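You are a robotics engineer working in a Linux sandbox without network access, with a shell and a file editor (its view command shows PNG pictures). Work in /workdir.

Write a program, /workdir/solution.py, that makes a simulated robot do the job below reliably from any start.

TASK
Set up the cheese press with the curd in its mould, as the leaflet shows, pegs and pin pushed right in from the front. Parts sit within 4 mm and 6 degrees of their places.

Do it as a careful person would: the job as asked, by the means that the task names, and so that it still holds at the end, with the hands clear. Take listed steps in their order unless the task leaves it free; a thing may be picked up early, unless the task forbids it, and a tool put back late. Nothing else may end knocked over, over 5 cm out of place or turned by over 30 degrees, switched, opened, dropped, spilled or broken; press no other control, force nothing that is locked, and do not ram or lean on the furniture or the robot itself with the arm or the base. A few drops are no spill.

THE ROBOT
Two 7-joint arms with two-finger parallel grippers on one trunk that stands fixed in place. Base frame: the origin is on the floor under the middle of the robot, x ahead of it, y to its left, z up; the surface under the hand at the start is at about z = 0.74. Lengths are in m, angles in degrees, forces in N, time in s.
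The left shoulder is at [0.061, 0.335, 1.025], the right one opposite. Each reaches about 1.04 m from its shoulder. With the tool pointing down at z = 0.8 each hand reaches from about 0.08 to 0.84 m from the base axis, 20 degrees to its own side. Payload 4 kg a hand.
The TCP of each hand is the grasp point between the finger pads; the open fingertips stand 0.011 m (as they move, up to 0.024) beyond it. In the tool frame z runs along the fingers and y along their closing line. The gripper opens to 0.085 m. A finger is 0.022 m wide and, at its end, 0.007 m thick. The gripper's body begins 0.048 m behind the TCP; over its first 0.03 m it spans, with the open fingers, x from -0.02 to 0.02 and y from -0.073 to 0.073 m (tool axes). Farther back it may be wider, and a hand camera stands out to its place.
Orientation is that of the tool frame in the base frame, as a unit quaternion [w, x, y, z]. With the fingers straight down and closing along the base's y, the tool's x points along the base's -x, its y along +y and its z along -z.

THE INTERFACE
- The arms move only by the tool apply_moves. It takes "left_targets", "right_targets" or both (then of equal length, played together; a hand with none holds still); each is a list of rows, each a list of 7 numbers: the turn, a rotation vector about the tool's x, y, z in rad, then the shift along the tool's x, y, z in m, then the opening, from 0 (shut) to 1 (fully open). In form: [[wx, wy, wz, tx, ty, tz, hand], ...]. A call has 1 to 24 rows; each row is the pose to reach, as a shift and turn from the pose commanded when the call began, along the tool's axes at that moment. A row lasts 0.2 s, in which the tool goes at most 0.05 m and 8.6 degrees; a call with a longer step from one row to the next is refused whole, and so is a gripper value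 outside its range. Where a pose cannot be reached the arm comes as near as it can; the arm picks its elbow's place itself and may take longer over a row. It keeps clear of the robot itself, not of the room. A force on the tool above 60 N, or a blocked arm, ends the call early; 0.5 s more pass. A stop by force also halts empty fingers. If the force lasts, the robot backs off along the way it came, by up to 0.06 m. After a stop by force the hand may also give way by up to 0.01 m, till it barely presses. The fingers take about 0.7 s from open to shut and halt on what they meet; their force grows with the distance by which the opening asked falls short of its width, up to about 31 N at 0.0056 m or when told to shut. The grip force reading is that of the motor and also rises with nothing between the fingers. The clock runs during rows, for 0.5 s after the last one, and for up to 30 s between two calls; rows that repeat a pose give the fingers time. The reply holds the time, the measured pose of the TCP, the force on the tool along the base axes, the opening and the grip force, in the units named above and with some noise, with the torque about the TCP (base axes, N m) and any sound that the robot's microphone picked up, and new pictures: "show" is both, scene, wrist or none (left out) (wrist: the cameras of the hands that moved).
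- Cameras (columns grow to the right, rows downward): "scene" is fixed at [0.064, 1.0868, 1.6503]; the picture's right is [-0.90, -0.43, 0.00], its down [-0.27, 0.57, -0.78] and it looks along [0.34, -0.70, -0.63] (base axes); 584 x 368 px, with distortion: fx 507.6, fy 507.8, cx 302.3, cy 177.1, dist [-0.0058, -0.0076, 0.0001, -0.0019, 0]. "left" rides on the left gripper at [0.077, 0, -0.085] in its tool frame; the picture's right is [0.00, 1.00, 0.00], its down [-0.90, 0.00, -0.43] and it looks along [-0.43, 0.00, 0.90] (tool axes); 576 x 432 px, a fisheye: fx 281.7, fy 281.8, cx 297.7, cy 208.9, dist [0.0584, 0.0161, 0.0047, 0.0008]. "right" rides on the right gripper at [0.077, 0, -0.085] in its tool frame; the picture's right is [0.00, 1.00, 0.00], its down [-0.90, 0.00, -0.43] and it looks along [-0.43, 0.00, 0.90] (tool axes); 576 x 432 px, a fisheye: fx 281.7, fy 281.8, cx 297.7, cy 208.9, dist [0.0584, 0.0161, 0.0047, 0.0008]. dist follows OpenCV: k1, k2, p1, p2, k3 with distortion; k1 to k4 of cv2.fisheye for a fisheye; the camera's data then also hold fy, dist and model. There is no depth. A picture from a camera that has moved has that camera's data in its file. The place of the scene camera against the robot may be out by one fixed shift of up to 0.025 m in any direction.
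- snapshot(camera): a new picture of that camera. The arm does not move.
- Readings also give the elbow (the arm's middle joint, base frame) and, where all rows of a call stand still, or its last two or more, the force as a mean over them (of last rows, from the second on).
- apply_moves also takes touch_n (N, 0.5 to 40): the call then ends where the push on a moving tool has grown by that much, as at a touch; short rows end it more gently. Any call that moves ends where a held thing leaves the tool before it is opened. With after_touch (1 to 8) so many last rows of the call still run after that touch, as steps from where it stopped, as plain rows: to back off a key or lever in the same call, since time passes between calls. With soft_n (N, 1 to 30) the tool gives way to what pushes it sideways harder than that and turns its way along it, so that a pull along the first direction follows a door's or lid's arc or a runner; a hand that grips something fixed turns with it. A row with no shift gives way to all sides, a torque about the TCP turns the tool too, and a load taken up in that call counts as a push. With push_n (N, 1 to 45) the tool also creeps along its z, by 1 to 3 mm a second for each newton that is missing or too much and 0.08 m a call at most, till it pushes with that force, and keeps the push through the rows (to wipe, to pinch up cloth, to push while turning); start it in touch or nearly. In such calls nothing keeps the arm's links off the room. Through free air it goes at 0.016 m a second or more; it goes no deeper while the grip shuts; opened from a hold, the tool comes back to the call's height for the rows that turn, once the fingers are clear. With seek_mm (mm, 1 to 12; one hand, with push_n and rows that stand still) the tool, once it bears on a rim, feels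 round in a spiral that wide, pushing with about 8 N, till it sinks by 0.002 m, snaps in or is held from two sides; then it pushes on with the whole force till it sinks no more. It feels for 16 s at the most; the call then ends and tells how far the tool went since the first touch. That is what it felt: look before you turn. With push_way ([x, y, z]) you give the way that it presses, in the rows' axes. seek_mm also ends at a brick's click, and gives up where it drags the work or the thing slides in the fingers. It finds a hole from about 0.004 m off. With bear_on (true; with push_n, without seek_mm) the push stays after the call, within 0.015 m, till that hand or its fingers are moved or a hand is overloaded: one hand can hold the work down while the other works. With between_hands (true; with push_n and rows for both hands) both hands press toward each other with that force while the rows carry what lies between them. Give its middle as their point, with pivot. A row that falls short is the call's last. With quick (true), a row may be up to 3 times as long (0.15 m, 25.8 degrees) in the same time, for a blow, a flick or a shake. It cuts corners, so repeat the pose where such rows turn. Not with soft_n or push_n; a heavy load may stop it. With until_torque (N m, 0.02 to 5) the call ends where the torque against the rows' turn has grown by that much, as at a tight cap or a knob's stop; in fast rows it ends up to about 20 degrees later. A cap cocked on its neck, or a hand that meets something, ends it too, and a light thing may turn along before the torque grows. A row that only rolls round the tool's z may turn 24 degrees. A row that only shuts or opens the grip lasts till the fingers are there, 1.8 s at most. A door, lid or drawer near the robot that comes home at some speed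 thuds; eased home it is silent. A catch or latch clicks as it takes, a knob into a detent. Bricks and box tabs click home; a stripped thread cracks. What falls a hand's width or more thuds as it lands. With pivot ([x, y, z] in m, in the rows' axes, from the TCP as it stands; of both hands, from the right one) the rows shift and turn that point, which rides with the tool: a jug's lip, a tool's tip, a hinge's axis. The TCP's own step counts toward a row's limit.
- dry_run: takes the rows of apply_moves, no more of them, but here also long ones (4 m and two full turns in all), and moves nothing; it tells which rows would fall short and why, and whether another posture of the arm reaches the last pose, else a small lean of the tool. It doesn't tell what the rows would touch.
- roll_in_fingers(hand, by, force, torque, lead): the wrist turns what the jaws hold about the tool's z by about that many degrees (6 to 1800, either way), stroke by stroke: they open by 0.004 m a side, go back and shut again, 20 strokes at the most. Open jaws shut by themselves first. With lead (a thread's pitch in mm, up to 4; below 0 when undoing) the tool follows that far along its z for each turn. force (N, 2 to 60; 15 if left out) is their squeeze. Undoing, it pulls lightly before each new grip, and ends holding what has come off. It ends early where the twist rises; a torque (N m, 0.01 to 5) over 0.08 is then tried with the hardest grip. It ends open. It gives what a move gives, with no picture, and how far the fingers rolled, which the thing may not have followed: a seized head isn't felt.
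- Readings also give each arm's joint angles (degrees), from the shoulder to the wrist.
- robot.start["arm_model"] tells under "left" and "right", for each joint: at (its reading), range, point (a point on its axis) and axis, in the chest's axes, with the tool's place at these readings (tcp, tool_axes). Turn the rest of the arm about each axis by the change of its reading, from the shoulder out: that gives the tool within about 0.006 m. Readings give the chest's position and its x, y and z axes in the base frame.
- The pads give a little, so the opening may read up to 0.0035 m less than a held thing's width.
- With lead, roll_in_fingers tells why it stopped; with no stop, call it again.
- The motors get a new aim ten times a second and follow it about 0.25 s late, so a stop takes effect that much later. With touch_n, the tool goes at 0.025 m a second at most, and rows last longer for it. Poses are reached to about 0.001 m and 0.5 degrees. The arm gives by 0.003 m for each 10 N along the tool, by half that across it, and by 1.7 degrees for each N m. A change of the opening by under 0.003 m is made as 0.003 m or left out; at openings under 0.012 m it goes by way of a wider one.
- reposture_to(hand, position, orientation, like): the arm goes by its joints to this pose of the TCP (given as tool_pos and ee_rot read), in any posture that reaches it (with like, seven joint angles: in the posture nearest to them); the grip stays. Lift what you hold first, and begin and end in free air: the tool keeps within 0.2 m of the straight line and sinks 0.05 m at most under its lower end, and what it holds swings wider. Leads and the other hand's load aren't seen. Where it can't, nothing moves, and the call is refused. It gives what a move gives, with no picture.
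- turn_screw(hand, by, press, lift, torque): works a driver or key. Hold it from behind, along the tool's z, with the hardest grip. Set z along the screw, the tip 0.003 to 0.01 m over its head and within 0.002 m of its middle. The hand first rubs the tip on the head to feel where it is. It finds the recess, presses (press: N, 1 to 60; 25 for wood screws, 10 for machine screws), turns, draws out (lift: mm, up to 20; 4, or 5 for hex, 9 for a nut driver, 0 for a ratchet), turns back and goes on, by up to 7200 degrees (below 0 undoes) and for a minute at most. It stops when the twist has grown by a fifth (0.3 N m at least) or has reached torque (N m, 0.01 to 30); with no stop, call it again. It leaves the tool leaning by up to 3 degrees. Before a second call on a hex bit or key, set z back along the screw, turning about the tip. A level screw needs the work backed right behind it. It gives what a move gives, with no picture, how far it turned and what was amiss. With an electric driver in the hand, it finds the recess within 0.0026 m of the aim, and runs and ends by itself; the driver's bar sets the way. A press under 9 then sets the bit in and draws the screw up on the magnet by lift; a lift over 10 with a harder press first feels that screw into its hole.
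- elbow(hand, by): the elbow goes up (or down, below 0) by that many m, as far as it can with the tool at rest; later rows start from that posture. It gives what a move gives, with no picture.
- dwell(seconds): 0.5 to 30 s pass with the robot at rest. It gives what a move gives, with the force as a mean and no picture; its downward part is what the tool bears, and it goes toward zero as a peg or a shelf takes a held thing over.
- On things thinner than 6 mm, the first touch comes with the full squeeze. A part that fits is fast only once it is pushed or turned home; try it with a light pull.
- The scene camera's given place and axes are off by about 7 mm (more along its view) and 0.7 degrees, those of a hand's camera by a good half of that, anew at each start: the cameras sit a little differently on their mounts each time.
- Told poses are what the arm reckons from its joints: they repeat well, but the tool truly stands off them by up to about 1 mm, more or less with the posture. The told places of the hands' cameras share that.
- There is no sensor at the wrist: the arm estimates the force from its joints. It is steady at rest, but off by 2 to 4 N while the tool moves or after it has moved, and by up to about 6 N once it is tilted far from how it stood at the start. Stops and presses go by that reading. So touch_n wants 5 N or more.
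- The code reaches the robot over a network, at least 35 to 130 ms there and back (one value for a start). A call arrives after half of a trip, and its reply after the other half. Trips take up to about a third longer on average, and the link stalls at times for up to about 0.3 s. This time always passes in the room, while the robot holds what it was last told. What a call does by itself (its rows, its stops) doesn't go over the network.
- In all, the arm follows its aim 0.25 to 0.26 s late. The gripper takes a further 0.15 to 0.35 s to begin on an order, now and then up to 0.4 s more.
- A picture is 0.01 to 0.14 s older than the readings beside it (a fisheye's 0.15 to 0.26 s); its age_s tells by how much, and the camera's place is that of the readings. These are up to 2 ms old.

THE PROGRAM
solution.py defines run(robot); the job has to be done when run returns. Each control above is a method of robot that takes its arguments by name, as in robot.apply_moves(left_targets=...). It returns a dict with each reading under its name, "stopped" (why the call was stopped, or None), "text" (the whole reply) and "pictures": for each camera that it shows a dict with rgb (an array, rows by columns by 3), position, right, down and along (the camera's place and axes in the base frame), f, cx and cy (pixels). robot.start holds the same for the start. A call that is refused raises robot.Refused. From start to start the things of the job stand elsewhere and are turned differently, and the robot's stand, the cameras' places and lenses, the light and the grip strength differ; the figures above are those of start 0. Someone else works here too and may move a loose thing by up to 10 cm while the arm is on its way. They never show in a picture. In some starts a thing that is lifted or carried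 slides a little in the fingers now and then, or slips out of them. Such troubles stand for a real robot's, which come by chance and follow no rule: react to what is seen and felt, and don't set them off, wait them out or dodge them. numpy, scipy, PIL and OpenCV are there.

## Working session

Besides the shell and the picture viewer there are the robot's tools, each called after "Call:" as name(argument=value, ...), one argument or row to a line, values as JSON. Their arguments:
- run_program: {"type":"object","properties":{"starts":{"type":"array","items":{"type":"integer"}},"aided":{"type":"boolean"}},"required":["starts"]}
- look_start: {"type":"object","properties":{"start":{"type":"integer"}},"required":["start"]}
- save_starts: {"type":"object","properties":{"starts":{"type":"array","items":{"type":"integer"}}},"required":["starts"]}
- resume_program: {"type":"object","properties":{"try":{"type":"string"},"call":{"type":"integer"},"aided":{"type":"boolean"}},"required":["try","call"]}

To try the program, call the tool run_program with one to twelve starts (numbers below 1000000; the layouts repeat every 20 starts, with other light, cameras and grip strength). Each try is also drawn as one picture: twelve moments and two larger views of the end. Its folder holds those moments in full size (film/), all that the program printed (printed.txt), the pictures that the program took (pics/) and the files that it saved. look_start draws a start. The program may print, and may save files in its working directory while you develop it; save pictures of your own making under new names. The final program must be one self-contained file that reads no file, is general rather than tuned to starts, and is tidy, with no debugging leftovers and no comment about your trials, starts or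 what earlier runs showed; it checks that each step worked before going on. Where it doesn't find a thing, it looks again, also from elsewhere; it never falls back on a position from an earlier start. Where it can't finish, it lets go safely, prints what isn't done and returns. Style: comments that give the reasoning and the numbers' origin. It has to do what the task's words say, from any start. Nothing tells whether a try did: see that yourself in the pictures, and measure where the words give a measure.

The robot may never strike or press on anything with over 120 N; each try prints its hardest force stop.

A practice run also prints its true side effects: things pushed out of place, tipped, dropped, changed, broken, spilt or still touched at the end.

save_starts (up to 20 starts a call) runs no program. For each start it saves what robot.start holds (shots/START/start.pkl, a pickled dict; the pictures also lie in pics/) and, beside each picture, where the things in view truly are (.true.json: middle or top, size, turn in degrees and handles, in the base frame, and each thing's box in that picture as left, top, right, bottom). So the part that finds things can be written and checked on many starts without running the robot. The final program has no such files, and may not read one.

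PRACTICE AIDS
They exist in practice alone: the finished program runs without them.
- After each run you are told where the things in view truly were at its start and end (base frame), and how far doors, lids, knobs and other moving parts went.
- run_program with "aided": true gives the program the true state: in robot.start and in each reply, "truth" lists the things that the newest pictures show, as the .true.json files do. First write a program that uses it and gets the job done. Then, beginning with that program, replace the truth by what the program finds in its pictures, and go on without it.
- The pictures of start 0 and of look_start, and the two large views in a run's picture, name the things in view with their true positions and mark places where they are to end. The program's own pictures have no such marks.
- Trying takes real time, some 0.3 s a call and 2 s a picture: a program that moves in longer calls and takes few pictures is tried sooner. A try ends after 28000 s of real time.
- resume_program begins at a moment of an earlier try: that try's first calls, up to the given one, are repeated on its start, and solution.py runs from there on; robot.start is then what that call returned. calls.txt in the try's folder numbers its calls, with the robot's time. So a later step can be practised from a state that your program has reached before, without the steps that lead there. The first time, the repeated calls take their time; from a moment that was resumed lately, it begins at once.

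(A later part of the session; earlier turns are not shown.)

```bash
cd /workdir; ls; wc -l src/* solution.py; ls runs | tail -20
```

```text
base0.py
build.py
bundle.py
dev.py
ed.py
fit1.py
fit2.py
fit3.py
fit4.py
fit5.py
fit6.py
hooks
lg.py
mkresume.py
montage.py
off.py
pics
runs
sheet.py
shots
solution.py
src
start0
tmp
tr.py
   274 src/a_geom.py
   285 src/b_parts.py
   250 src/c_sight.py
   108 src/d_find.py
   182 src/e_arm.py
   213 src/f_bench.py
   237 src/g_plan.py
   514 src/h_skill.py
    22 src/i_run.py
  2297 solution.py
  4382 total
058_start133
058_start136
058_start137
059_start150
059_start153
059_start170
060_start170
061_start153
062_start161
062_start163
062_start164
062_start166
062_start169
062_start171
062_start174
062_start175
062_start178
062_start179
062_start190
062_start193
```

```bash
cd /workdir; cat src/h_skill.py
```

```text
# ---------------------------------------------------------------- keeping track of things

class Watcher(Bench):
    """Keeps the believed poses up to date from each new picture."""

    adrift = False                                 # whether the press was last seen away from its believed pose

    def place_of(self, kind):
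        return Place(kind, next(b for k, b in self.things.items() if k.name == kind.on), kind.seat)

    def lose(self, body, why):
        """Gives up what is believed about a part, so that it will be sought anew."""
        self.last_seen = carry(self.things.pop(body.kind).world, body.shape.middle)
        raise Trouble(f"the {body.kind.name} {why}")

    def track(self, views, body):
        """Brings the pose of a loose thing up to date; False if it is no longer about there."""
        others, before = self.bodies(body), body.T
        if refit(views, body, on_table(body, 2, 2, 0.7), on_table(body, 8, 10), others) > SURE:
            return True
        body.T = before
        found = find(views, body.kind, [b for b in others if body not in b.chain()],
                     around(carry(before, body.shape.middle), 0.14))
        if found:
            body.T = found.T
        return bool(found)

    def look(self, arm):
        """Takes a picture, and follows up on anything near that somebody has moved."""
        view = arm.look()
        for body in self.bodies(self.things.get(LEAFLET)):
            if (not body.parent and length(carry(view.pose_of(body), body.shape.middle)) < 0.2 + body.shape.radius
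                    and view.shown(body, self.bodies()) > 0.5 and support([view], body, self.bodies(body)) < 0.25):
                self.track([view], body)
        return view

    def refit_press(self, views, on):
        """Refits the frame, and the part on it that takes the next one, as these pictures show them."""
        frame = self.things[FRAME]
        frame.T = shift(*frame.T[:2, 3], TABLE_Z) @ turn("z", heading(frame.T[:3, 0]))
        near, far = spread(1, 1, 0.7, 0.03, 0.03, 0.08), spread(6, 6, 0, 0, 0, 3)
        self.adrift = refit(views, frame, near, far, self.bodies(frame)) < 0.3
        if on is not frame:
            doubt = spread(*on.kind.play[:5], 0 if on.kind.round else on.kind.play[5])
            # Until it is pinned, the lever is nearly balanced and easily pushed out of place.
            loose = on.kind is LEVER and seeing(views, on, ())
            refit(views, on, doubt, spread(12, 1, 10, 0, 4, 1) if loose else None, self.bodies(on))

    def refind_press(self):
        """Looks for the press from further off, after it has been moved."""
        frame = self.things[FRAME]
        if not (self.track(self.look_at(frame.T[:3, 3], FAR), frame) or self.track(self.look_round(STATIONS), frame)):
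            raise Trouble("the press is nowhere to be seen")
        self.adrift = False

    def check_hold(self, arm, view, hidden=False):
        """Finds how the part sits in the fingers now. A part that is partly `hidden` may match poorly."""
        body, others = arm.held, self.bodies(arm.held)

        def attempt(span, doubt):
            body.T = arm.hold
            if span is not None:
                lock_on([view], body, spread_in(np.eye(4), body.T, span), others)
            fit([(view, body)], {body: spread_in(np.eye(4), body.T, doubt)}, others, (4, 3, 2, 2))
            return support([view], body, others), body.T

        # One picture tells little about depth, so the simplest story that fits it is believed:
        # the part has stayed, or has slid along the fingers, or has moved anyhow between the pads.
        score, T = attempt(None, spread(0.5, 0.2, 0.5, 1, 0.7, 1))
        for enough, gain, span, doubt in ((0.75, 0.1, spread(0, 0, 13), spread(0.5, 0.2, 1.5, 1, 0.7, 1)),
                                          (0.25, 0.25, spread(10, 0, 10, 0, 15, 0), spread(2, 0.2, 2, 1, 2, 1))):
            if score < enough:
                found = attempt(span, doubt)
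                if found[0] > max(score + gain, SURE if hidden else 0.3):
                    score, T = found
                    arm.hold = T
        body.T = T
        if score < 0.3 and not arm.feels_part():
            arm.held = None
            self.lose(body, "has slipped out of the fingers")
        if score < 0.2 and not hidden:
            raise Trouble(f"the {body.kind.name} has shifted in the fingers")

    def check_push(self, arm, view):
        """Finds by how much a hard push has shoved the held part back between the pads."""
        body, others, found = arm.held, self.bodies(arm.held), []
        for back in range(0, 16, 2):
            body.T = arm.hold @ at(-back)
            found.append(refit([view], body, spread(0.5, 0.5, 0.5, 0, 1, 1), None, others))
        back = 2 * np.argmax(found) if max(found) > max(found[0] + 0.1, 0.35) else 0
        arm.hold = body.T = arm.hold @ at(-back)
        return back * MM

    def seen_at(self, views, body, place):
        """Whether the pictures show a part at or near its place; it then has the pose that they show."""
        body.T, body.parent, others = place.T, place.on, self.bodies(body)
        if not place.on:
            return self.track(views, body)
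        self.refit_press(views, place.on)
        if body.kind.backing:                          # it may stand out by any amount
            body.T = place.T @ at(-14)
            lock_on(views, body, spread(16, 0.5, 0.5), others)
        if body.kind is CURD:                          # it has no sharp edges, and no room to sit askew
            return paint(views, body, others, TAN) > 0.3
        if body.kind is PAN:                           # so flat that only a free fit shows an edge on the cleats
            fit([(view, body) for view in views], {body: spread(*[2.5] * 6)}, others, (8, 7, 6, 5, 4))
        about = np.where(abs(place.own_way) * (body.kind.round or body.kind.alike is SQUARE), 0, 1)
        return (refit(views, body, spread(1, 1, 1, *about), spread(5, 5, 5, *5 * about), others) > 0.35
                and paint(views, body, others) > 0.08)

    def is_home(self, kind, share=0.63):
        """Whether a part was last seen in its seat, within a share of the 4 mm and 6 degrees allowed.
        Standing high counts more: it means that the part is perched on something."""
        body = self.things.get(kind)
        if not body or not body.parent or not body.parent.kind:
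            return False
        offset = carry(body.T, body.shape.middle) - carry(kind.seat, body.shape.middle)
        return (max(length(offset), (body.T - kind.seat)[2, 3] + 0.8 * MM) < 4 * MM * share
                and min(gap(body.T, kind.seat @ s)[1] for s in kind.alike) < 6 * share)

    def locate(self, views, kind, area):
        """A part as these pictures show it: any way up on the table or the frame's base, or in its seat."""
        body, frame = Body(kind.shape, kind=kind), self.things[FRAME]
        of_press = [view for view in views if view.shown(frame, ()) > 0.6]
        found = (find(views, kind, self.bodies(), area, kind.rests, leaning=True),
                 find(views, kind, [Body(UPRIGHTS, frame.T), *self.bodies(frame)], around(frame.T[:3, 3], 0.17),
                      [at(z=BASE_Z) @ rest for rest in kind.rests]),
                 of_press and self.seen_at(of_press, body, self.place_of(kind)) and body)
        return max(filter(None, found), key=lambda b: support(views, b, self.bodies()), default=None)

    def search(self, kind):
        """Looks for a part that isn't where it should be: near where it was last seen, in its seat,
        then all over the table. A match counts once it has stood up to a close look."""
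        self.things.pop(kind, None)
        below, seat, views = np.r_[self.last_seen[:2], TABLE_Z], self.place_of(kind).world[:3, 3], []
        for look, area in ((lambda: self.look_at(below, FAR), around(below, 0.2)),
                           (lambda: self.look_at(seat), around(seat, 0.25)),
                           (lambda: self.look_round(STATIONS), TABLE_AREA),
                           (lambda: self.look_round(SECOND_STATIONS), TABLE_AREA)):
            views += look()
            body = self.locate(views, kind, area)
            if body:
                middle = carry(body.world, body.shape.middle)
                close = self.look_at(middle)
                views += close
                body = self.locate(views[-4:], kind, around(middle, 0.1))
                if body and support(close, body, self.bodies()) > 0.35:
                    self.things[kind] = body
                    return
        raise Trouble(f"the {kind.name} is nowhere to be seen")


# ---------------------------------------------------------------- taking and putting

TOUCH = 7.0            # N: the force reading wanders by up to 4 N while the arm moves
PUSH = 19.0            # N: a push ends within 5 N of this; at 25 N the press slides even when held down
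CAUGHT = 4 * MM        # a peg that is this deep in its tight hole stays there when let go
NUDGES = (0, 0), (0, 1.2), (0, -1.2), (1.2, 0), (-1.2, 0)      # mm across the way in, tried when a part sticks


class Fitter(Watcher):
    """Takes parts and puts them in place, looking before and after each move that matters."""

    def hover(self, arm, body, grasp):
        """Brings the open hand above a part, wherever that is by now; returns the grasp's pose on it."""
        for _ in range(4):
            _, k = easiest_pick(arm, self.room_for(arm, body), body, grasp)
            if k is None:
                raise NoWay(f"the {arm.side} hand can't get at the {body.kind.name}")
            in_part = body.kind.alike[k] @ grasp.T
            T = body.world @ in_part
            self.travel(arm, moved(T, UP * hover_height(body, T)))
            view = self.look(arm)
            if body.parent:
                self.refit_press([view], body)
            elif not self.track([view], body):
                self.lose(body, "is no longer where it was")
            if gap(T, body.world @ in_part)[0] < 0.008:
                return in_part, view
        raise Trouble(f"the {body.kind.name} doesn't stay in one place")

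    @contextmanager
    def gripping(self, arm, body, grasp):
        """Comes down on a part and grips it; afterwards the hand rises again."""
        self.make_ready(arm, grasp.opening)
        in_part, view = self.hover(arm, body, grasp)
        T = body.world @ in_part
        above = moved(T, UP * hover_height(body, T))
        arm.move(above)
        try:
            stopped = arm.move(T, 0.004, touch_n=TOUCH)
            views, others = [view, arm.look()], self.bodies(body)
            fit([(v, body) for v in views], {body: on_table(body, 1.5, 1.5, 0.7)}, others, (3, 2, 2))
            if stopped:
                arm.setbacks.append(above)
            if stopped or (support(views[1:], body, others) < 0.3     # a round part may still be rolling
                           and refit(views[1:], body, on_table(body, 3, 3, 1), None, others) < 0.3):
                self.lose(body, "isn't between the fingers")
            arm.move(body.world @ in_part)
            self.grip(arm, body, grasp, in_part)
            yield
        finally:
            arm.withdraw(UP, above)

    def take(self, arm, body, grasp):
        """Lifts a part; one that sits askew in the press is drawn out the way it went in."""
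        seat = body.parent and self.place_of(body.kind)
        with self.gripping(arm, body, grasp):
            if seat:
                arm.withdraw(-seat.way, moved(arm.aim, -seat.way * seat.standoff))
        self.check_hold(arm, arm.look())

    def roll_upright(self, arm, body, grasp):
        """For a lever on its side. It would swing down if it were lifted by the spike, so it is rolled over."""
        with self.gripping(arm, body, grasp):
            arm.follow(rolling(body.world, grasp))
            arm.set_fingers(grasp.opening)
            self.last_seen, arm.held = carry(body.world, body.shape.middle), None
        self.search(body.kind)

    def grip(self, arm, body, grasp, in_part):
        if body.kind is CURD:
            # It pushes back by about 0.65 N for each mm under 50.5, and by less once it has settled. 1 N carries
            # its 75 g and leaves no dent. The fingers make no steps under 3 mm, so each try starts wider.
            for opening in (48.5, 47.5, 47.5):
                arm.set_fingers(56)
                arm.set_fingers(opening)
                first = arm.squeeze
                arm.set_fingers(opening)
                if first + arm.squeeze > 2.6 and arm.squeeze > 0.5:
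                    break
            body.shape = curd_shape(arm.width)
        else:
            # 8 mm short gives about 20 N. What has to be pushed in needs the quarter more that shutting gives.
            arm.set_fingers(0 if body.kind.binds else grasp.width - 8)
            if not -5 < arm.width - grasp.width < 3:
                width = arm.width
                arm.set_fingers(grasp.opening)
                self.lose(body, f"halts the fingers at {width:.0f} mm instead of {grasp.width:.0f}")
        # The pads centre and square the part; along them it stays where it was.
        error = twist(inv(body.world @ in_part) @ arm.hand.T) * (1, 0, 1, 0, 1, 0)
        body.T, body.parent = inv(grasp.T @ untwist(error)), arm.hand
        arm.held, arm.hold, arm.grasp = body, body.T, grasp

    def sight(self, arm, place, hidden=False):
        """One picture of both the held part and its place, so that the camera's own errors cancel."""
        view = self.look(arm)
        self.check_hold(arm, view, hidden or not place.on)     # on the table it can be set down by touch
        if place.on:
            self.refit_press([view], place.on)
            if self.adrift:
                arm.setbacks.append(arm.aim)
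                raise Trouble("the press is no longer where it was")
            if place.kind is PIN and not self.is_home(LEVER):
                raise Trouble("the lever has left its place")

    def bring(self, arm, place):
        """Carries the held part to where its way in begins; returns the place, turned to suit the hand."""
        body = arm.held
        for _ in range(4):
            _, k = easiest_put(arm, self.room_for(arm), place, inv(body.T), arm.grasp.width)
            if k is None:
                raise NoWay(f"the {arm.side} hand can't bring the {body.kind.name} to its place")
            turned = Place(body.kind, place.on, place.T @ body.kind.alike[k])
            self.travel(arm, turned.tool(body, turned.standoff))
            self.sight(arm, turned)
            if gap(arm.aim, turned.tool(body, turned.standoff))[0] < 0.01:
                return turned
        raise Trouble(f"the {body.kind.name} can't be lined up")

    def line_up(self, arm, place, aside):
        """Brings the held part to the mouth of its way in, by sight."""
        body = arm.held
        arm.withdraw(-place.way, place.tool(body, place.travel))
        for _ in range(3 if place.on else 0):
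            arm.move(place.tool(body, place.travel))
            self.sight(arm, place)
            if gap(arm.aim, place.tool(body, place.travel))[0] < 1.2 * MM:
                break
        arm.move(moved(place.tool(body, place.travel), aside))

    def slide_in(self, arm, place, aside):
        """Slides a part that fits loosely into its place; returns whether it got there."""
        body = arm.held
        self.line_up(arm, place, aside)
        for _ in range(2):                             # a second time if the part has slid back on the way
            end = place.drop(inv(body.T), arm.grasp.width) or -place.push
            stopped = arm.move(moved(place.tool(body, end), aside), 0.002, touch_n=TOUCH)
            self.sight(arm, place, hidden=True)
            short = place.short(body) - max(end, 0)
            if stopped or short < 2 * MM:
                break
        # A bar that sticks on both posts (the short one rises 49 mm) is cocked by the hand.
        # Let go, it slides home; drawn back, it would lift the press.
        if body.kind is BAR and place.on and gap(place.world, body.world)[1] < 5:
            return short < 44 * MM
        # After a touch the hand gives way by about 1.5 mm; a part that sits on a rim is 5 mm short or more.
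        return short < 4 * MM

    def stroke(self, arm, place, aside):
        """Pushes the held part on by 10 mm, or home, as far as it will go; then takes the load off it."""
        body, before = arm.held, place.short(arm.held)
        end, sliding = before - 10 * MM if before > 15 * MM else -0.5 * MM, 12
        # Across first, since under load it wouldn't shift. Then the aim runs ahead of the hand,
        # which gives by 0.4 to 0.7 mm a newton.
        for lead in (0, *np.arange(6, 32, 2) * MM):
            arm.move(moved(place.tool(body, before - lead), aside), 0.002)
            push, short = -arm.force @ place.way, place.short(body)
            if short > 3 * MM:
                sliding = max(push, 10)
            if short < end or push > min(sliding + 3, PUSH):       # near home, more force means that it is there
                break
        arm.move(moved(place.tool(body, place.short(body)), aside))

    def push_in(self, arm, place, aside):
        """Pushes a peg or the pin in as far as it goes; returns whether it is deep enough to stay."""
        body, binds = arm.held, arm.held.kind.binds * MM
        if place.short(body) > binds:                  # once its tip has caught, it is nudged where it is
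            self.line_up(arm, place, aside)
            arm.move(moved(place.tool(body, binds), aside), 0.002, touch_n=TOUCH)
        resting, gain, slid = place.on.T, np.inf, 0
        while gain > 1.5 * MM and slid < 4 * MM and place.short(body) > 1.5 * MM:
            if body.kind is PIN:                       # from the fork's hole on, it takes the fork to the post's
                place.on.T = PINNED
            before = place.short(body)
            self.stroke(arm, place, aside)
            # Only a look tells whether the part went in, or slid in the fingers, or took the press along.
            view = arm.look()
            self.refit_press([view], place.on)
            slid += self.check_push(arm, view)
            gain = before - place.short(body)
            if before > binds - 8 * MM and length(inv(place.world)[1:3] @ body.world[:, 3]) > 4 * MM:
                raise Trouble(f"the {body.kind.name} has missed its hole")
        if place.short(body) > binds:
            place.on.T = resting
        if slid >= 4 * MM and place.short(body) > binds - CAUGHT:
            raise Trouble(f"the {body.kind.name} slides in the fingers instead of going in")
        return slid >= 4 * MM or place.short(body) < binds - 2 * CAUGHT

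    def bear_down(self, helper, T, way):
        """Presses on the frame's base at the pose T, against a push along `way`; returns whether that holds."""
        for force in (45, 35):                         # far out, the arm counts as blocked under the full force
            idle = helper.force
            helper.move(T, 0.004, touch_n=TOUCH)
            # As the arm gives, it shoves the press sideways by 10 to 25 N. That is turned against the push.
            for give in (0, 0.35 * MM, 0.35 * MM):
                shove = (helper.force - idle) * (1, 1, 0)
                aim = moved(helper.aim, give * (shove - way * np.clip(shove @ way, 8, 14)))
                if helper.follow([aim] * 8, push_n=force, push_way=(-UP @ T[:3, :3]).tolist(), bear_on=True):
                    break
            if helper.force[2] > 25:
                return True
            helper.lift_off()
        return False

    @contextmanager
    def press_held_down(self, arm, place):
        """Pegs and pin take 5 to 17 N, and the press tips over at 6 N. So meanwhile the other hand
        bears on its base with shut fingers."""
        helper, home = self.other(arm), place.tool(arm.held, 0)
        helper.set_fingers(0)
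        for _, T in holding_poses(helper, self.room(arm.held), place, arm, home, spare=6):
            with suppress(Trouble):
                self.travel(helper, moved(T, UP * 0.03))
                if arm.robot_agrees(between(arm.aim, home)) and self.bear_down(helper, T, place.way):
                    break
        else:
            arm.setbacks.append(arm.aim)
            raise NoWay(f"the {helper.side} hand can't hold the press down")
        try:
            yield
        finally:
            helper.lift_off()
        self.park(helper)

    def put(self, arm, place):
        """Puts the held part in its place, lets go and looks where it really is."""
        body, place = arm.held, self.bring(arm, place)
        outside, tight = place.tool(body, place.standoff), place.on and body.kind.binds
        insert = self.push_in if tight else self.slide_in
        with self.press_held_down(arm, place) if tight else nullcontext():
            try:
                fitted = any(insert(arm, place, place.across(nudge)) for nudge in (NUDGES if place.on else NUDGES[:1]))
                # A tight part that has caught is left there, to be squeezed home. A part that touches
                # the table early for a second time hangs lower than it seems to, and is let go too.
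                caught = tight and place.short(body) < body.kind.binds * MM - CAUGHT
                if not (fitted or caught or not place.on and arm.setbacks):
                    arm.setbacks.append(outside)
                    raise Trouble(f"the {body.kind.name} doesn't go in")
                arm.set_fingers(release_opening(arm.grasp.width))
                body.shape, body.T, body.parent, arm.held = body.kind.shape, place.T, place.on, None
                if abs(arm.aim[2, 1]) > 0.4:           # one finger is under the part, and would tip it back
                    arm.move(arm.aim @ at(z=-20), 0.006)
            finally:
                arm.withdraw(-place.way, outside)
        self.confirm(arm, body, place)

    def confirm(self, arm, body, place):
        """Looks where a part has come to rest, and from two more sides if that isn't as expected,
        or if it is the pan, on which all else stands."""
        views = [arm.look()]
        if not self.seen_at(views, body, place) or place.on and (body.kind is PAN or not self.is_home(body.kind)):
            if not self.seen_at(views + self.look_at(place.world[:3, 3]), body, place):
                self.lose(body, "isn't where it was put")

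    def squeeze_home(self, body):
        """For a peg or pin that still stands out: the fingers span its head and the back of the press,
        and squeeze."""
        kind, seat = body.kind, self.place_of(body.kind)
        width = kind.span - (inv(seat.T) @ body.T)[0, 3] / MM
        # First squarely, until its tip comes out at the back; then beside the tip.
        whole = np.ptp(kind.shape.corners[:, 0]) / MM
        stages = [(0, whole)] * int(width > whole) + [(ASIDE, kind.span)]
        _, arm, lean, flip = easiest_clamp(seat, width, self.room(body), self.arms)
        if not arm:
            raise NoWay(f"no hand can span the {kind.name}")
        self.make_ready(arm, width + 12)
        above = seat.world @ clamp(kind, width, lean, flip, stages[0][0]) @ at(z=-50)
        self.travel(arm, above)
        self.refit_press([self.look(arm)], seat.on)
        try:
            for aside, least in stages:
                if arm.move(seat.world @ clamp(kind, width, lean, flip, aside), 0.004, touch_n=TOUCH):
                    arm.setbacks.append(above)
                    break
                # The fingers close on their middle, so the hand follows by half of each step.
                gain = np.inf
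                while gain > 0.7 and width > least - 2:
                    arm.opening = width - 10
                    arm.follow([seat.world @ clamp(kind, max(width - 4, least), lean, flip, aside)] * 5)
                    gain, width = width - arm.width, arm.width
                arm.set_fingers(width + 12)
                self.refit_press([arm.look()], seat.on)
        finally:
            arm.withdraw(-above[:3, 2], above)
        self.confirm(arm, body, seat)

    def centre_lever(self, lever):
        """Shuts the fingers on the beam where it ought to be, and opens them again."""
        frame, room, lift = self.things[FRAME], self.room(), UP * 0.05
        _, arm, grasp = cheapest([(grasp.cost, arm, grasp) for grasp in CENTRING for arm in self.arms],
                                 lambda arm, grasp, limit: easiest(arm, room, (frame.world @ grasp.T)[None], lift,
                                                                   grasp.opening, 0, limit)[0])
        if not arm:
            raise NoWay("no hand can get at the lever")
        self.make_ready(arm, grasp.opening)
        self.travel(arm, moved(frame.world @ grasp.T, lift))
        self.refit_press([self.look(arm)], lever)
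        above = moved(frame.world @ grasp.T, lift)
        arm.move(above)
        if arm.move(frame.world @ grasp.T, 0.004, touch_n=TOUCH):
            arm.setbacks.append(above)
        else:
            arm.set_fingers(grasp.width - 3)
            arm.set_fingers(grasp.opening)
            lever.T = PINNED
        arm.withdraw(UP, above)
        self.refit_press([arm.look()], lever)

    def keep_lever_straight(self):
        """Even when pinned, the lever can swing sideways by a degree, which takes the weights 5 mm out of place."""
        for _ in range(3 if self.is_home(PIN, 1) else 0):
            if abs(carry(self.things[LEVER].T, SPIKE.middle)[1] / MM - MID_Y) > 2:
                with suppress(Trouble):
                    self.centre_lever(self.things[LEVER])

    def set_down(self, arm):
        """Frees a hand by laying its part on the table."""
        self.park(self.other(arm))
        body, room = arm.held, self.room_for(arm)
        self.check_hold(arm, arm.look(), hidden=True)
        _, place = cheapest(
            list(table_places(body, room)),
            lambda place, limit: easiest_put(arm, room, place, inv(body.T), arm.grasp.width, limit)[0])
        if not place:
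            raise NoWay(f"there is no room to lay the {body.kind.name} down")
        self.put(arm, place)

    def advance(self, kind):
        """One move that brings a part nearer to its seat, or into it."""
        if self.adrift:
            self.refind_press()
        for arm in self.arms:
            if arm.held:
                self.set_down(arm)
        if kind not in self.things:
            return self.search(kind)
        if kind is PIN and not self.things[PIN].parent and not self.is_home(LEVER):
            return self.advance(LEVER)
        body = self.things[kind]
        if body.parent and kind.backing:
            return self.squeeze_home(body)
        if kind is LEVER and abs(body.world[2, 1]) > 0.7:
            _, arm, grasp = easiest_righting(body, self.room(body), self.arms)
            if arm:
                return self.roll_upright(arm, body, grasp)
        arm, grasp, place = next_move(body, self.place_of(kind), self.room(body), self.arms)
        self.take(arm, body, grasp)
        self.put(arm, place)

    def fit_part(self, kind):
        for arm in self.arms:
            arm.setbacks.clear()
        # A part that won't go any nearer is left once it is within the tolerance.
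        for share in (0.63,) * 3 + (0.9,) * 15:
            try:
                self.advance(kind)
            except Trouble as trouble:
                print(f"Trying again: {trouble}.")
            if self.is_home(kind, share):
                return
        raise Trouble(f"the {kind.name} couldn't be fitted")
```

```bash
cd /workdir; cat src/i_run.py; cat src/g_plan.py; cat hooks/log.py hooks/few.py; cat build.py
```

```text
    def stand_clear(self):
        """Lays down what a hand still holds, and takes both hands away."""
        for arm in self.arms * 3:
            with suppress(Trouble):
                if arm.held:
                    self.set_down(arm)
                self.park(arm)


def run(robot):
    fitter = Fitter(robot)
    try:
        fitter.survey()
        for kind in STEPS:
            fitter.fit_part(kind)
            fitter.keep_lever_straight()
    except Trouble as trouble:
        print(f"Stopping: {trouble}.")
    fitter.stand_clear()
    undone = [kind.name for kind in STEPS if not fitter.is_home(kind, 1)]
    print(f"Not fitted: {', '.join(undone)}." if undone else "The press is set up.")


# ---------------------------------------------------------------- choosing hand and grasp
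# Costs have no unit: 1 stands for a little strain, lean or crowding; inf means that it can't be done.

class Place:
    """Where a part is to go: its seat on another body or, with `on` None, a pose on the table."""

    def __init__(self, kind, on, T):
        self.kind, self.on, self.T = kind, on, T
        if on:
            self.own_way, self.travel, self.rim, self.push = kind.way, kind.travel * MM, kind.rim * MM, kind.push * MM
        else:
            heights = carry(T, kind.shape.corners)[:, 2]
            self.own_way, self.travel, self.push = -T[2, :3], np.ptp(heights) + 10 * MM, MM
            self.rim = TABLE_Z + MM - T[2, 3]
        self.standoff = self.travel + 12 * MM          # leaves room for a part that has slid in the fingers

    @property
    def world(self):
        return self.on.world @ self.T if self.on else self.T

    @property
    def way(self):
        return self.world[:3, :3] @ self.own_way

    def tool(self, held, back):
        """The tool pose at which a held part is `back` short of its place."""
        return moved(self.world @ inv(held.T), -self.way * back)

    def short(self, held):
        """How far a held part is short of its place."""
        return (self.world - held.world)[:3, 3] @ self.way

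    def across(self, offset):
        """A shift across the way in, given as two lengths in mm."""
        side = unit(np.cross(self.way, UP if abs(self.way[2]) < 0.5 else self.world[:3, 0]))
        return np.array(offset) * MM @ [side, np.cross(side, self.way)]

    def drop(self, in_part, width):
        """How far short of its place a part has to be let go, if the hand is at `in_part` on it."""
        return np.maximum(self.rim - lowest_tip(in_part, width, -self.own_way), 0)


def lowest_tip(T, width, up=UP):
    """For tool poses: the height of the fingertips' lowest corner along `up`."""
    x, y, z, tcp = np.moveaxis(up @ T[..., :3, :], -1, 0)
    return tcp + (tip_reach(width) * z - PAD * abs(x) - width / 2 * abs(y)) * MM


def release_opening(width):
    return min(width + 9, OPEN)


def hover_height(body, T):
    """How far above a grasp the fingertips clear the part, with a good view of it."""
    skin = carry(body.world, body.shape.skin)
    top = skin[length(skin[:, :2] - T[:2, 3]) < 0.07, 2].max()
    return max(top - lowest_tip(T, OPEN) + 25 * MM, 45 * MM)


def easiest(arm, room, poses, back, opening, extra, limit):
    """The cost and the index of the easiest of several tool poses, if that is under `limit`.
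    The hand comes from above to the pose shifted by `back`, then goes straight in."""
    strain = np.maximum(arm.strain(poses), arm.strain(shift(*back) @ poses))
    extra = extra + 4 * arm.failures(shift(*back) @ poses)
    turning = angle_between(poses[:, :3, 0], arm.aim[:3, 0])
    usable = (strain < 1) & (angle_between(poses[:, :3, 2], -UP) < 65)
    costs = np.where(usable, extra + 3 * strain ** 2 + turning / 500 + 6 * abs(poses[:, 2, 1]), np.inf)
    path = ([back * s for s in np.linspace(0, 1, int(length(back) / 0.018) + 2)]
            + [back + UP * h for h in (0.025, 0.05, 0.08, 0.12)])
    best = np.inf, None
    for k in np.argsort(costs):
        crowding = 0
        for offset in path:
            if costs[k] + crowding >= limit:
                break
            space = room.round_hand(moved(poses[k], offset), opening)
            crowding = max(crowding, 2.5 * ((ROOMY - space) / (ROOMY - TIGHT)) ** 2 if space >= TIGHT else np.inf)
        if costs[k] + crowding < limit:
            best = limit, _ = costs[k] + crowding, k
    return best


def easiest_pick(arm, room, body, grasp, limit=np.inf):
    """The cost of a grasp, and which of the part's `alike` turns it is best made at."""
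    poses = body.world @ body.kind.alike @ grasp.T
    lowest = lowest_tip(poses, grasp.width)
    back = UP * hover_height(body, poses[poses[:, 2, 2].argmin()])
    return easiest(arm, room, poses, back, grasp.opening, np.where(lowest > TABLE_Z + 0.8 * MM, 0, np.inf), limit)


def easiest_put(arm, room, place, in_part, width, limit=np.inf):
    """The same for putting a part that is held at `in_part`. A fall costs too."""
    in_part = place.kind.alike @ in_part
    drops = place.drop(in_part, width)
    poses = place.world @ in_part
    poses[:, :3, 3] -= np.outer(drops, place.way)
    needless = np.maximum(drops - max(place.rim - 9 * MM, 0), 0)
    back = -place.way * (place.standoff - drops[poses[:, 2, 2].argmin()])
    return easiest(arm, room, poses, back, release_opening(width),
                   np.where(needless < 15 * MM, needless / (4 * MM), np.inf), limit)


ASIDE = PAD + 4.5      # mm: a pad this far off a peg's axis still meets its head, but not its tip


def clamp(kind, width, lean, flip, aside):
    """The tool pose, in the frame of a peg's seat, with one pad on the backing and the other `width`
    in front of it. `aside` moves the pads down and sideways, off the peg's axis."""
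    base = at(kind.backing - width / 2) @ turn("z", 90)
    x, _, z = carry(turn("y", -lean), (-np.sign(lean) * aside, 0, 0))
    return Grasp(width, x, z, lean, flip, 9, base).T


def easiest_clamp(seat, width, room, arms):
    """The arm, lean and flip for squeezing a peg home from an opening of `width`."""
    kind = seat.kind

    def cost(arm, lean, flip, limit):
        poses = [(seat.world @ clamp(kind, w, lean, flip, aside), w) for aside, w in ((0, width), (ASIDE, kind.span))]
        return sum(easiest(arm, room, T[None], -0.05 * T[:3, 2], w + 12, 0, limit)[0] for T, w in poses)

    return cheapest([(abs(lean) / 25, arm, lean, flip) for lean in (20, -20, 35, -35, 50, -50)
                     for arm in arms for flip in BOTH_WAYS], cost)


def holding_poses(helper, room, seat, pusher, pushing, spare=0):
    """Poses of the shut fingers on the frame's base, with their costs and the best first, for holding
    the press down while the other hand pushes a part to its seat and ends at the pose `pushing`.
    Poses that cost `spare` more than the best are of no interest."""
    frame, bones, found = seat.on.chain()[-1].world, pusher.bones(pushing), []
    room = Room([room.points[room.points[:, 2] > TABLE_Z + (BASE_Z + 2) * MM]])    # the base is meant to be touched
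    room = room.with_hand(pushing, 25).with_hand(moved(pushing, -seat.way * seat.standoff), 25)
    line = carry(inv(frame), seat.world[:3, 3])[0] / MM
    stances = np.array([turn("z", yaw) @ top_grasp(0, 0, BASE_Z + 2, lean).T
                        for lean in (0, -20, 20, -35, 35) for yaw in range(0, 360, 30)])
    for y, x in itertools.product((-40, -72, 0), (90, 135, 45, 0, -110, -140)):
        poses = frame @ at(x, y) @ stances
        apart = length(helper.bones(poses)[:, :, None] - bones).min(axis=(1, 2))
        # Far from the line of the push the press would swivel. Held at y = -40 it stands a push
        # of 33 N and a pull of 19 N without tipping. The arms are 0.1 m thick.
        extra = (((x - line) / 150) ** 2 + ((y + 40) / 30) ** 2 + angle_between(poses[:, :3, 2], -UP) / 25
                 + np.where(apart > 0.12, np.maximum(0.2 - apart, 0) / 0.03, np.inf))
        cost, k = easiest(helper, room, poses, UP * 0.03, 0, extra, found[0][0] + spare if found else np.inf)
        if k is not None:
            found = sorted([*found, (cost, poses[k])], key=lambda option: option[0])
    return found


def cheapest(options, extra, limit=np.inf):
    """The option (cost, ...) that costs least with extra(..., limit) added."""
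    best = (np.inf,) + (None,) * (len(options[0]) - 1 if options else 1)
    for cost, *rest in sorted(options, key=lambda option: option[0]):
        if cost >= limit:
            break
        total = cost + extra(*rest, limit - cost)
        if total < limit:
            best, limit = (total, *rest), total
    return best


def rolling(T, grasp):
    """The tool poses that roll the lever from its side, at T, so far that it falls upright."""
    roll = np.degrees(np.arctan2(T[2, 1], T[2, 2]))
    return [T @ BEAM @ turn("x", -roll * share) @ inv(BEAM) @ grasp.T for share in np.linspace(0, 0.85, 16)]


def easiest_righting(body, room, arms):
    """The cost, the arm and the grasp for standing up a part that lies on its side."""
    def cost(arm, grasp, limit):
        poses = rolling(body.world, grasp)[5::5] if body.kind is LEVER else []
        return (easiest_pick(arm, room, body, grasp, limit)[0]
                + max((easiest(arm, room, T[None], UP * 0.05, grasp.opening, 0, limit)[0] for T in poses), default=0))

    grasps = SPIKE_GRASPS if body.kind is LEVER else [grasp for grasp in body.kind.grasps if grasp.T[2, 2] < -0.2]
    return cheapest([(0, arm, grasp) for arm in arms for grasp in grasps], cost)


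def table_places(body, room):
    """Ways to lay a part down clear of everything else, with a cost for not being upright."""
    kind = body.kind
    here = [] if body.parent else [carry(body.T, kind.shape.middle)[:2]]
    for spot, rest in itertools.product(here + room.spots, kind.rests):
        centred = moved(rest, carry(rest, kind.shape.middle) * (-1, -1, 0))
        for yaw in [0] if kind.stands(rest) else range(0, 360, 30):
            T = shift(*spot, TABLE_Z) @ turn("z", yaw) @ centred
            if (within(carry(T, kind.shape.corners), (0.27, -0.56), (0.74, 0.56)).all()
                    and room.gap(kind.shape, T, table=False) > 12 * MM):
                yield angle_between(rest[:3, 2], UP) / 30, Place(kind, None, T)


RELAY = 3.0            # the cost of laying a part down on the way, to take it anew


def next_move(body, seat, room, arms):
    """The arm, the grasp and the place for a part's next move: to its seat if that can be done well,
    else to a place on the table from where it can."""
    def rated(cost):
        options = [(grasp.cost / 2 + cost(arm, grasp), arm, grasp) for arm in arms for grasp in body.kind.grasps]
        return sorted((o for o in options if o[0] < np.inf), key=lambda o: o[0])

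    def seating(arm, grasp):
        cost, k = easiest_put(arm, room, seat, grasp.T, grasp.width)
        if body.kind.binds and k is not None:
            T = seat.world @ body.kind.alike[k] @ grasp.T
            # A hand that leans toward the post would meet it before the peg is home.
            holds = T[:3, 2] @ seat.way > -0.01 and holding_poses(arms[arm is arms[0]], room, seat, arm, T)
            return cost + holds[0][0] if holds else np.inf
        return cost

    picks, puts = rated(lambda arm, grasp: easiest_pick(arm, room, body, grasp)[0]), rated(seating)
    if not picks or not puts:
        raise NoWay(f"no hand can get at the {body.kind.name}" + ("'s place" if picks else ""))
    put_costs = {(arm, grasp): cost for cost, arm, grasp in puts}
    best = *cheapest(picks, lambda arm, grasp, _: put_costs.get((arm, grasp), np.inf)), seat
    least = picks[0][0] + RELAY + puts[0][0]
    for tipping, place in table_places(body, room) if best[0] > least + 0.5 else ():
        laid, spare = Body(body.shape, place.T, None, body.kind), best[0] - RELAY
        onward = cheapest(puts, lambda arm, grasp, limit: easiest_pick(arm, room, laid, grasp, limit)[0],
                          spare - picks[0][0])[0]
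        # A part that has tipped over may need several relays. Then it will do to lay it so that it
        # can be stood up from there or, failing that, to bring it nearer to upright.
        if tipping and min(onward, spare - picks[0][0]) > 40:
            onward = 40 + easiest_righting(laid, room, arms)[0]
        if tipping < angle_between(body.world[:3, 2], UP) / 30 - 1:
            onward = min(onward, 60 + tipping)
        cost, arm, grasp = cheapest(
            picks, lambda arm, grasp, limit: easiest_put(arm, room, place, grasp.T, grasp.width, limit)[0],
            spare - onward if onward < np.inf else 0)
        if arm:
            best = cost + RELAY + onward, arm, grasp, place
        if best[0] < least + 0.5:
            break
    if best[1] is None:
        raise NoWay(f"no hand can take the {body.kind.name} to its place")
    return best[1:]


# ======================= development hook: logging and checkpoints
import pickle, time, traceback, base64, zlib
np.set_printoptions(precision=1, suppress=True, linewidth=200)
_ALL = {k.name: k for k in [FRAME, SAUCER, LEAFLET] + STEPS}
_LOG, _CALLS, _T0 = [], [0], time.time()
import builtins
_STORY = []
def print(*a, **k):
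    if 'file' in k: return builtins.print(*a, **k)
    text = ' '.join(map(str, a))
    with open('story.txt', 'a' if _STORY else 'w') as f: f.write(text + k.get('end', '\n'))
    _STORY.append(1)
    if not text.lstrip().startswith(('in:', 'seen', 'L', 'hold', 'BACK', '[', 'l', 'r', 'Trying again: the left arm was', 'Trying again: the right arm was', 'SEARCH')) or 'end call' in text or text.startswith('Looking'):
        builtins.print(text.replace('Trying again: ', '').replace(' has slipped out of the fingers', ' slipped'), end=' ')


def _state(f):
    def pname(p):
        return None if p is None else p.kind.name if p.kind else next(a.side for a in f.arms if a.hand is p)
    return dict(things={k.name: (b.T.copy(), pname(b.parent)) for k, b in f.things.items()},
                arms={a.side: dict(mount=a.mount.T.copy(), hand=a.hand.T.copy(), aim=a.aim.copy(), opening=a.opening,
                                   width=a.width, hold=a.hold, held=a.held and a.held.kind.name,
                                   grasp=a.grasp and dict(a.grasp.__dict__)) for a in f.arms})


def _restore(f, s):
    f.things = {_ALL[n]: Body(_ALL[n].shape, T, None, _ALL[n]) for n, (T, p) in s['things'].items()}
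    hands = {a.side: a.hand for a in f.arms}
    for n, (T, p) in s['things'].items():
        f.things[_ALL[n]].parent = hands.get(p) or (f.things[_ALL[p]] if p else None)
    for a in f.arms:
        d = s['arms'][a.side]
        a.mount.T, a.hand.T, a.aim, a.opening, a.width = d['mount'], d['hand'], d['aim'], d['opening'], d['width']
        a.hold = d.get('hold')
        a.held = d['held'] and f.things[_ALL[d['held']]]
        if d['grasp']:
            a.grasp = Grasp.__new__(Grasp); a.grasp.__dict__.update(d['grasp'])


class _Robot:
    def __init__(self, robot, start):
        self._r, self.start, self.Refused = robot, start, robot.Refused
        self.trace = open('trace.txt', 'w')

    def __getattr__(self, name):
        def call(**kw):
            _CALLS[0] += 1
            r = getattr(self._r, name)(**kw)
            side = 'left' if 'left_targets' in kw else 'right' if 'right_targets' in kw else kw.get('hand')
            if name == 'dry_run':
                if 'fall short' in r['text']:
                    print(_CALLS[0], 'dry', r['text'][:300], file=self.trace)
            elif side:
                rows = kw.get(side + '_targets', [[0] * 7])
                who = '<'.join(fr.name for fr in traceback.extract_stack()[-3:-7:-1])
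                print(_CALLS[0], f"t={r['time_s']:.0f}", side[0], who, len(rows), np.array(rows[-1][3:6]) * 1e3,
                      {k: v for k, v in kw.items() if 'targets' not in k} or '', 'pos', np.array(r[side + '_tool_pos']) * 1e3, 'F', r[side + '_force'],
                      'w', round(r[side + '_grip_width'] * 1e3, 1), 'g', r[side + '_grasp_force'], r['stopped'] or '',
                      [l for l in r['text'].splitlines() if 'sound' in l.lower() or 'hear' in l.lower()] or '', file=self.trace, flush=True)
            return r
        return call


_FITTER = []
_init, _armlook = Fitter.__init__, Arm.look


def _finit(self, robot):
    _init(self, robot); _FITTER.append(self)


def _look(arm):
    f = _FITTER[0]
    if _LOG and 'after' not in _LOG[-1]:
        _LOG[-1]['after'] = _state(f)
    view = _armlook(arm)
    pic = dict(arm.reply['pictures'][arm.side]); pic['rgb'] = cv2.imencode('.png', np.asarray(pic['rgb']))[1]
    _LOG.append(dict(call=_CALLS[0], side=arm.side, pic=pic, before=_state(f), who='<'.join(fr.name for fr in traceback.extract_stack()[-2:-6:-1] if fr.name != 'look'),
                     step=_STEP[0], reply={k: v for k, v in arm.reply.items() if k != 'pictures'}))
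    return view


_follow = Arm.follow


def _afollow(arm, poses, **o):
    if _LOG and 'after' not in _LOG[-1]:
        _LOG[-1]['after'] = _state(_FITTER[0])
    r = _follow(arm, poses, **o)
    if r and 'fell short' in r and 'lift_off' not in [fr.name for fr in traceback.extract_stack()]:
        print('SHORT', arm.reply['text'][:420], '...', arm.reply[arm.side + '_joint angles'], poses[-1][:3, 3] * 1e3)
    return r


_unwind = Arm.unwind
def _dunwind(arm):
    j = arm.reply[arm.side + '_joint angles']
    _unwind(arm)
    if _STEP[0] != 'survey': print(f"UNWIND{arm.side[0]}{np.round(j[:3])}>{np.round(arm.reply[arm.side + '_joint angles'][:3])}", end=' ')
Arm.unwind = _dunwind
_STEP, _MARKS, _fit_part = ['survey'], {}, Fitter.fit_part


def _fit(self, kind, *a):
    _STEP[0] = kind.name
    _MARKS.setdefault(kind.name, (_CALLS[0], _state(self)))
    print(f'\n[{kind.name} c{_CALLS[0]} L{len(_LOG)}]', end=' ')
    return _fit_part(self, kind, *a)


def _six(T):
    return '(' + ' '.join(f'{v:.1f}' for v in twist(T) * [1e3, 1e3, 1e3, 57.3, 57.3, 57.3]).replace('-0.0', '0').replace('0.0', '0') + ')'


_take, _hold, _seen, _insert = Fitter.take, Watcher.check_hold, Watcher.seen_at, Fitter.slide_in


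def _dtake(self, arm, body, grasp):
    print(f'{arm.side[0]}{body.kind.grasps.index(grasp)}', end=' ')
    return _take(self, arm, body, grasp)


def _dhold(self, arm, view, hidden=False):
    body, before = arm.held, arm.hold
    try:
        _hold(self, arm, view, hidden)
    finally:
        s = support([view], body, self.bodies(body))
        c = np.array([0, 0, 0.012]); D = body.T @ inv(before); D[:3, 3] = carry(D, c) - c
        if arm.hold is not before or s < 0.45 or length(D[:3, 3]) > 0.001:
            print(f"L{len(_LOG) - 1}{'SLID' if arm.hold is not before else 'hold'}{_six(D)}{s:.2f}", end=' ')


def _dseen(self, views, body, place):
    ok = _seen(self, views, body, place)
    o = self.bodies(body)
    if not ok and 'locate' in [fr.name for fr in traceback.extract_stack()]: return ok
    print(f"seen{'' if ok else '-NOT'}{_six(inv(place.T) @ body.T)}{support(views, body, o):.2f}/{paint(views, body, o):.2f}", end=' ')
    return ok


def _dinsert(self, arm, place, nudge):
    ok = _insert(self, arm, place, nudge)
    print(f"in{'' if ok else '-NOT'}:{(place.tool(arm.held, 0) - arm.hand.T)[:3, 3] @ place.way * 1e3:.1f}", end=' ')
    return ok


_push_in = Fitter.push_in
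def _dpush(self, arm, place, aside):
    f = self.things[FRAME]; T0 = f.T; h = self.other(arm)
    ok = _push_in(self, arm, place, aside)
    print(f"hold{carry(inv(f.T), h.hand.T[:3, 3])[:2] * 1e3}{angle_between(h.hand.T[:3, 2], -UP):.0f}deg F{h.force} push{'' if ok else '-NOT'}:{place.short(arm.held) * 1e3:.1f} frame{_six(inv(T0) @ f.T)}", end=' ')
    return ok


_cp = Watcher.check_push
def _dcp(self, arm, view):
    b = _cp(self, arm, view)
    if b: print(f'BACK{b * 1e3:.0f}', end=' ')
    return b
Watcher.check_push = _dcp
_search = Watcher.search
def _dsearch(self, kind):
    print(f'SEARCH@L{len(_LOG)}', end=' '); _search(self, kind); b = self.things[kind]
    print(f'found{carry(b.world, b.shape.middle) * 1e3}tilt{angle_between(b.world[:3, 2], UP):.0f}', end=' ')
Watcher.search = _dsearch
Fitter.take, Watcher.check_hold, Watcher.seen_at, Fitter.slide_in, Fitter.push_in = _dtake, _dhold, _dseen, _dinsert, _dpush
Fitter.__init__, Arm.look, Arm.follow, Fitter.fit_part = _finit, _look, _afollow, _fit
_run = run
RESUME = None


def run(robot):
    start = dict(robot.start)
    if RESUME:
        first, _CALLS[0], name, state, last = min(pickle.loads(zlib.decompress(base64.b64decode(RESUME))),
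            key=lambda e: sum(length(e[3]['arms'][s]['hand'][:3, 3] - start[s + '_tool_pos']) for s in HANDS))
        if last:
            del STEPS[1 + next(i for i, k in enumerate(STEPS) if k.name.startswith(last)):]
        start = {**first, **start, 'pictures': {s: dict(p, rgb=np.zeros((432, 576, 3), np.uint8)) for s, p in first['pictures'].items()}}
        Fitter.survey = lambda self: (_restore(self, state), setattr(self, 'last_seen', min(self.arms, key=lambda a: a.hand.T[2, 3]).hand.T[:3, 3]))
        del STEPS[:[k.name for k in STEPS].index(name)]
    try:
        _run(_Robot(robot, start))
    except SystemExit:
        pass
    except Exception:
        print(" < ".join(f"{f.name}:{f.lineno}" for f in traceback.extract_tb(__import__("sys").exc_info()[2])[::-1]))
        print(traceback.format_exc().splitlines()[-1])
    finally:
        if _LOG and 'after' not in _LOG[-1]:
            _LOG[-1]['after'] = _state(_FITTER[0])
        start['pictures'] = {s: dict(p, rgb=cv2.imencode('.png', np.asarray(p['rgb']))[1]) for s, p in start['pictures'].items() if s != 'scene'}
        pickle.dump(dict(start=start, log=_LOG, marks=_MARKS, end=_state(_FITTER[0])), open('log.pkl', 'wb'))
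        print(f'\n[end call {_CALLS[0]} {time.time() - _T0:.0f}s]')


_centre = Fitter.centre_lever
def _dcentre(self, lever):
    off = lambda: carry(lever.T, SPIKE.middle)[1] / MM - MID_Y
    print(f'CENTRE@L{len(_LOG)} {off():.1f}', end=' '); _centre(self, lever); print(f'> {off():.1f}', end=' ')
Fitter.centre_lever = _dcentre

_advance, _N = Fitter.advance, {}
def _few(self, kind):
    _N[kind] = _N.get(kind, 0) + 1
    if _N[kind] > 8:
        raise SystemExit
    return _advance(self, kind)
Fitter.advance = _few
"""python3 build.py [hook.py ...] [-o out]: concatenates src/*.py (and dev hooks) into solution.py"""
import glob, sys
args=sys.argv[1:]; out='solution.py'
if '-o' in args: k=args.index('-o'); out=args[k+1]; del args[k:k+2]
text=''.join(open(f).read() for f in sorted(glob.glob('/workdir/src/*.py'))+args)
exec(compile(text,out,'exec'),{'__name__':'check'}); open('/workdir/'+out,'w').write(text); print(out,len(text.splitlines()),'lines')
```

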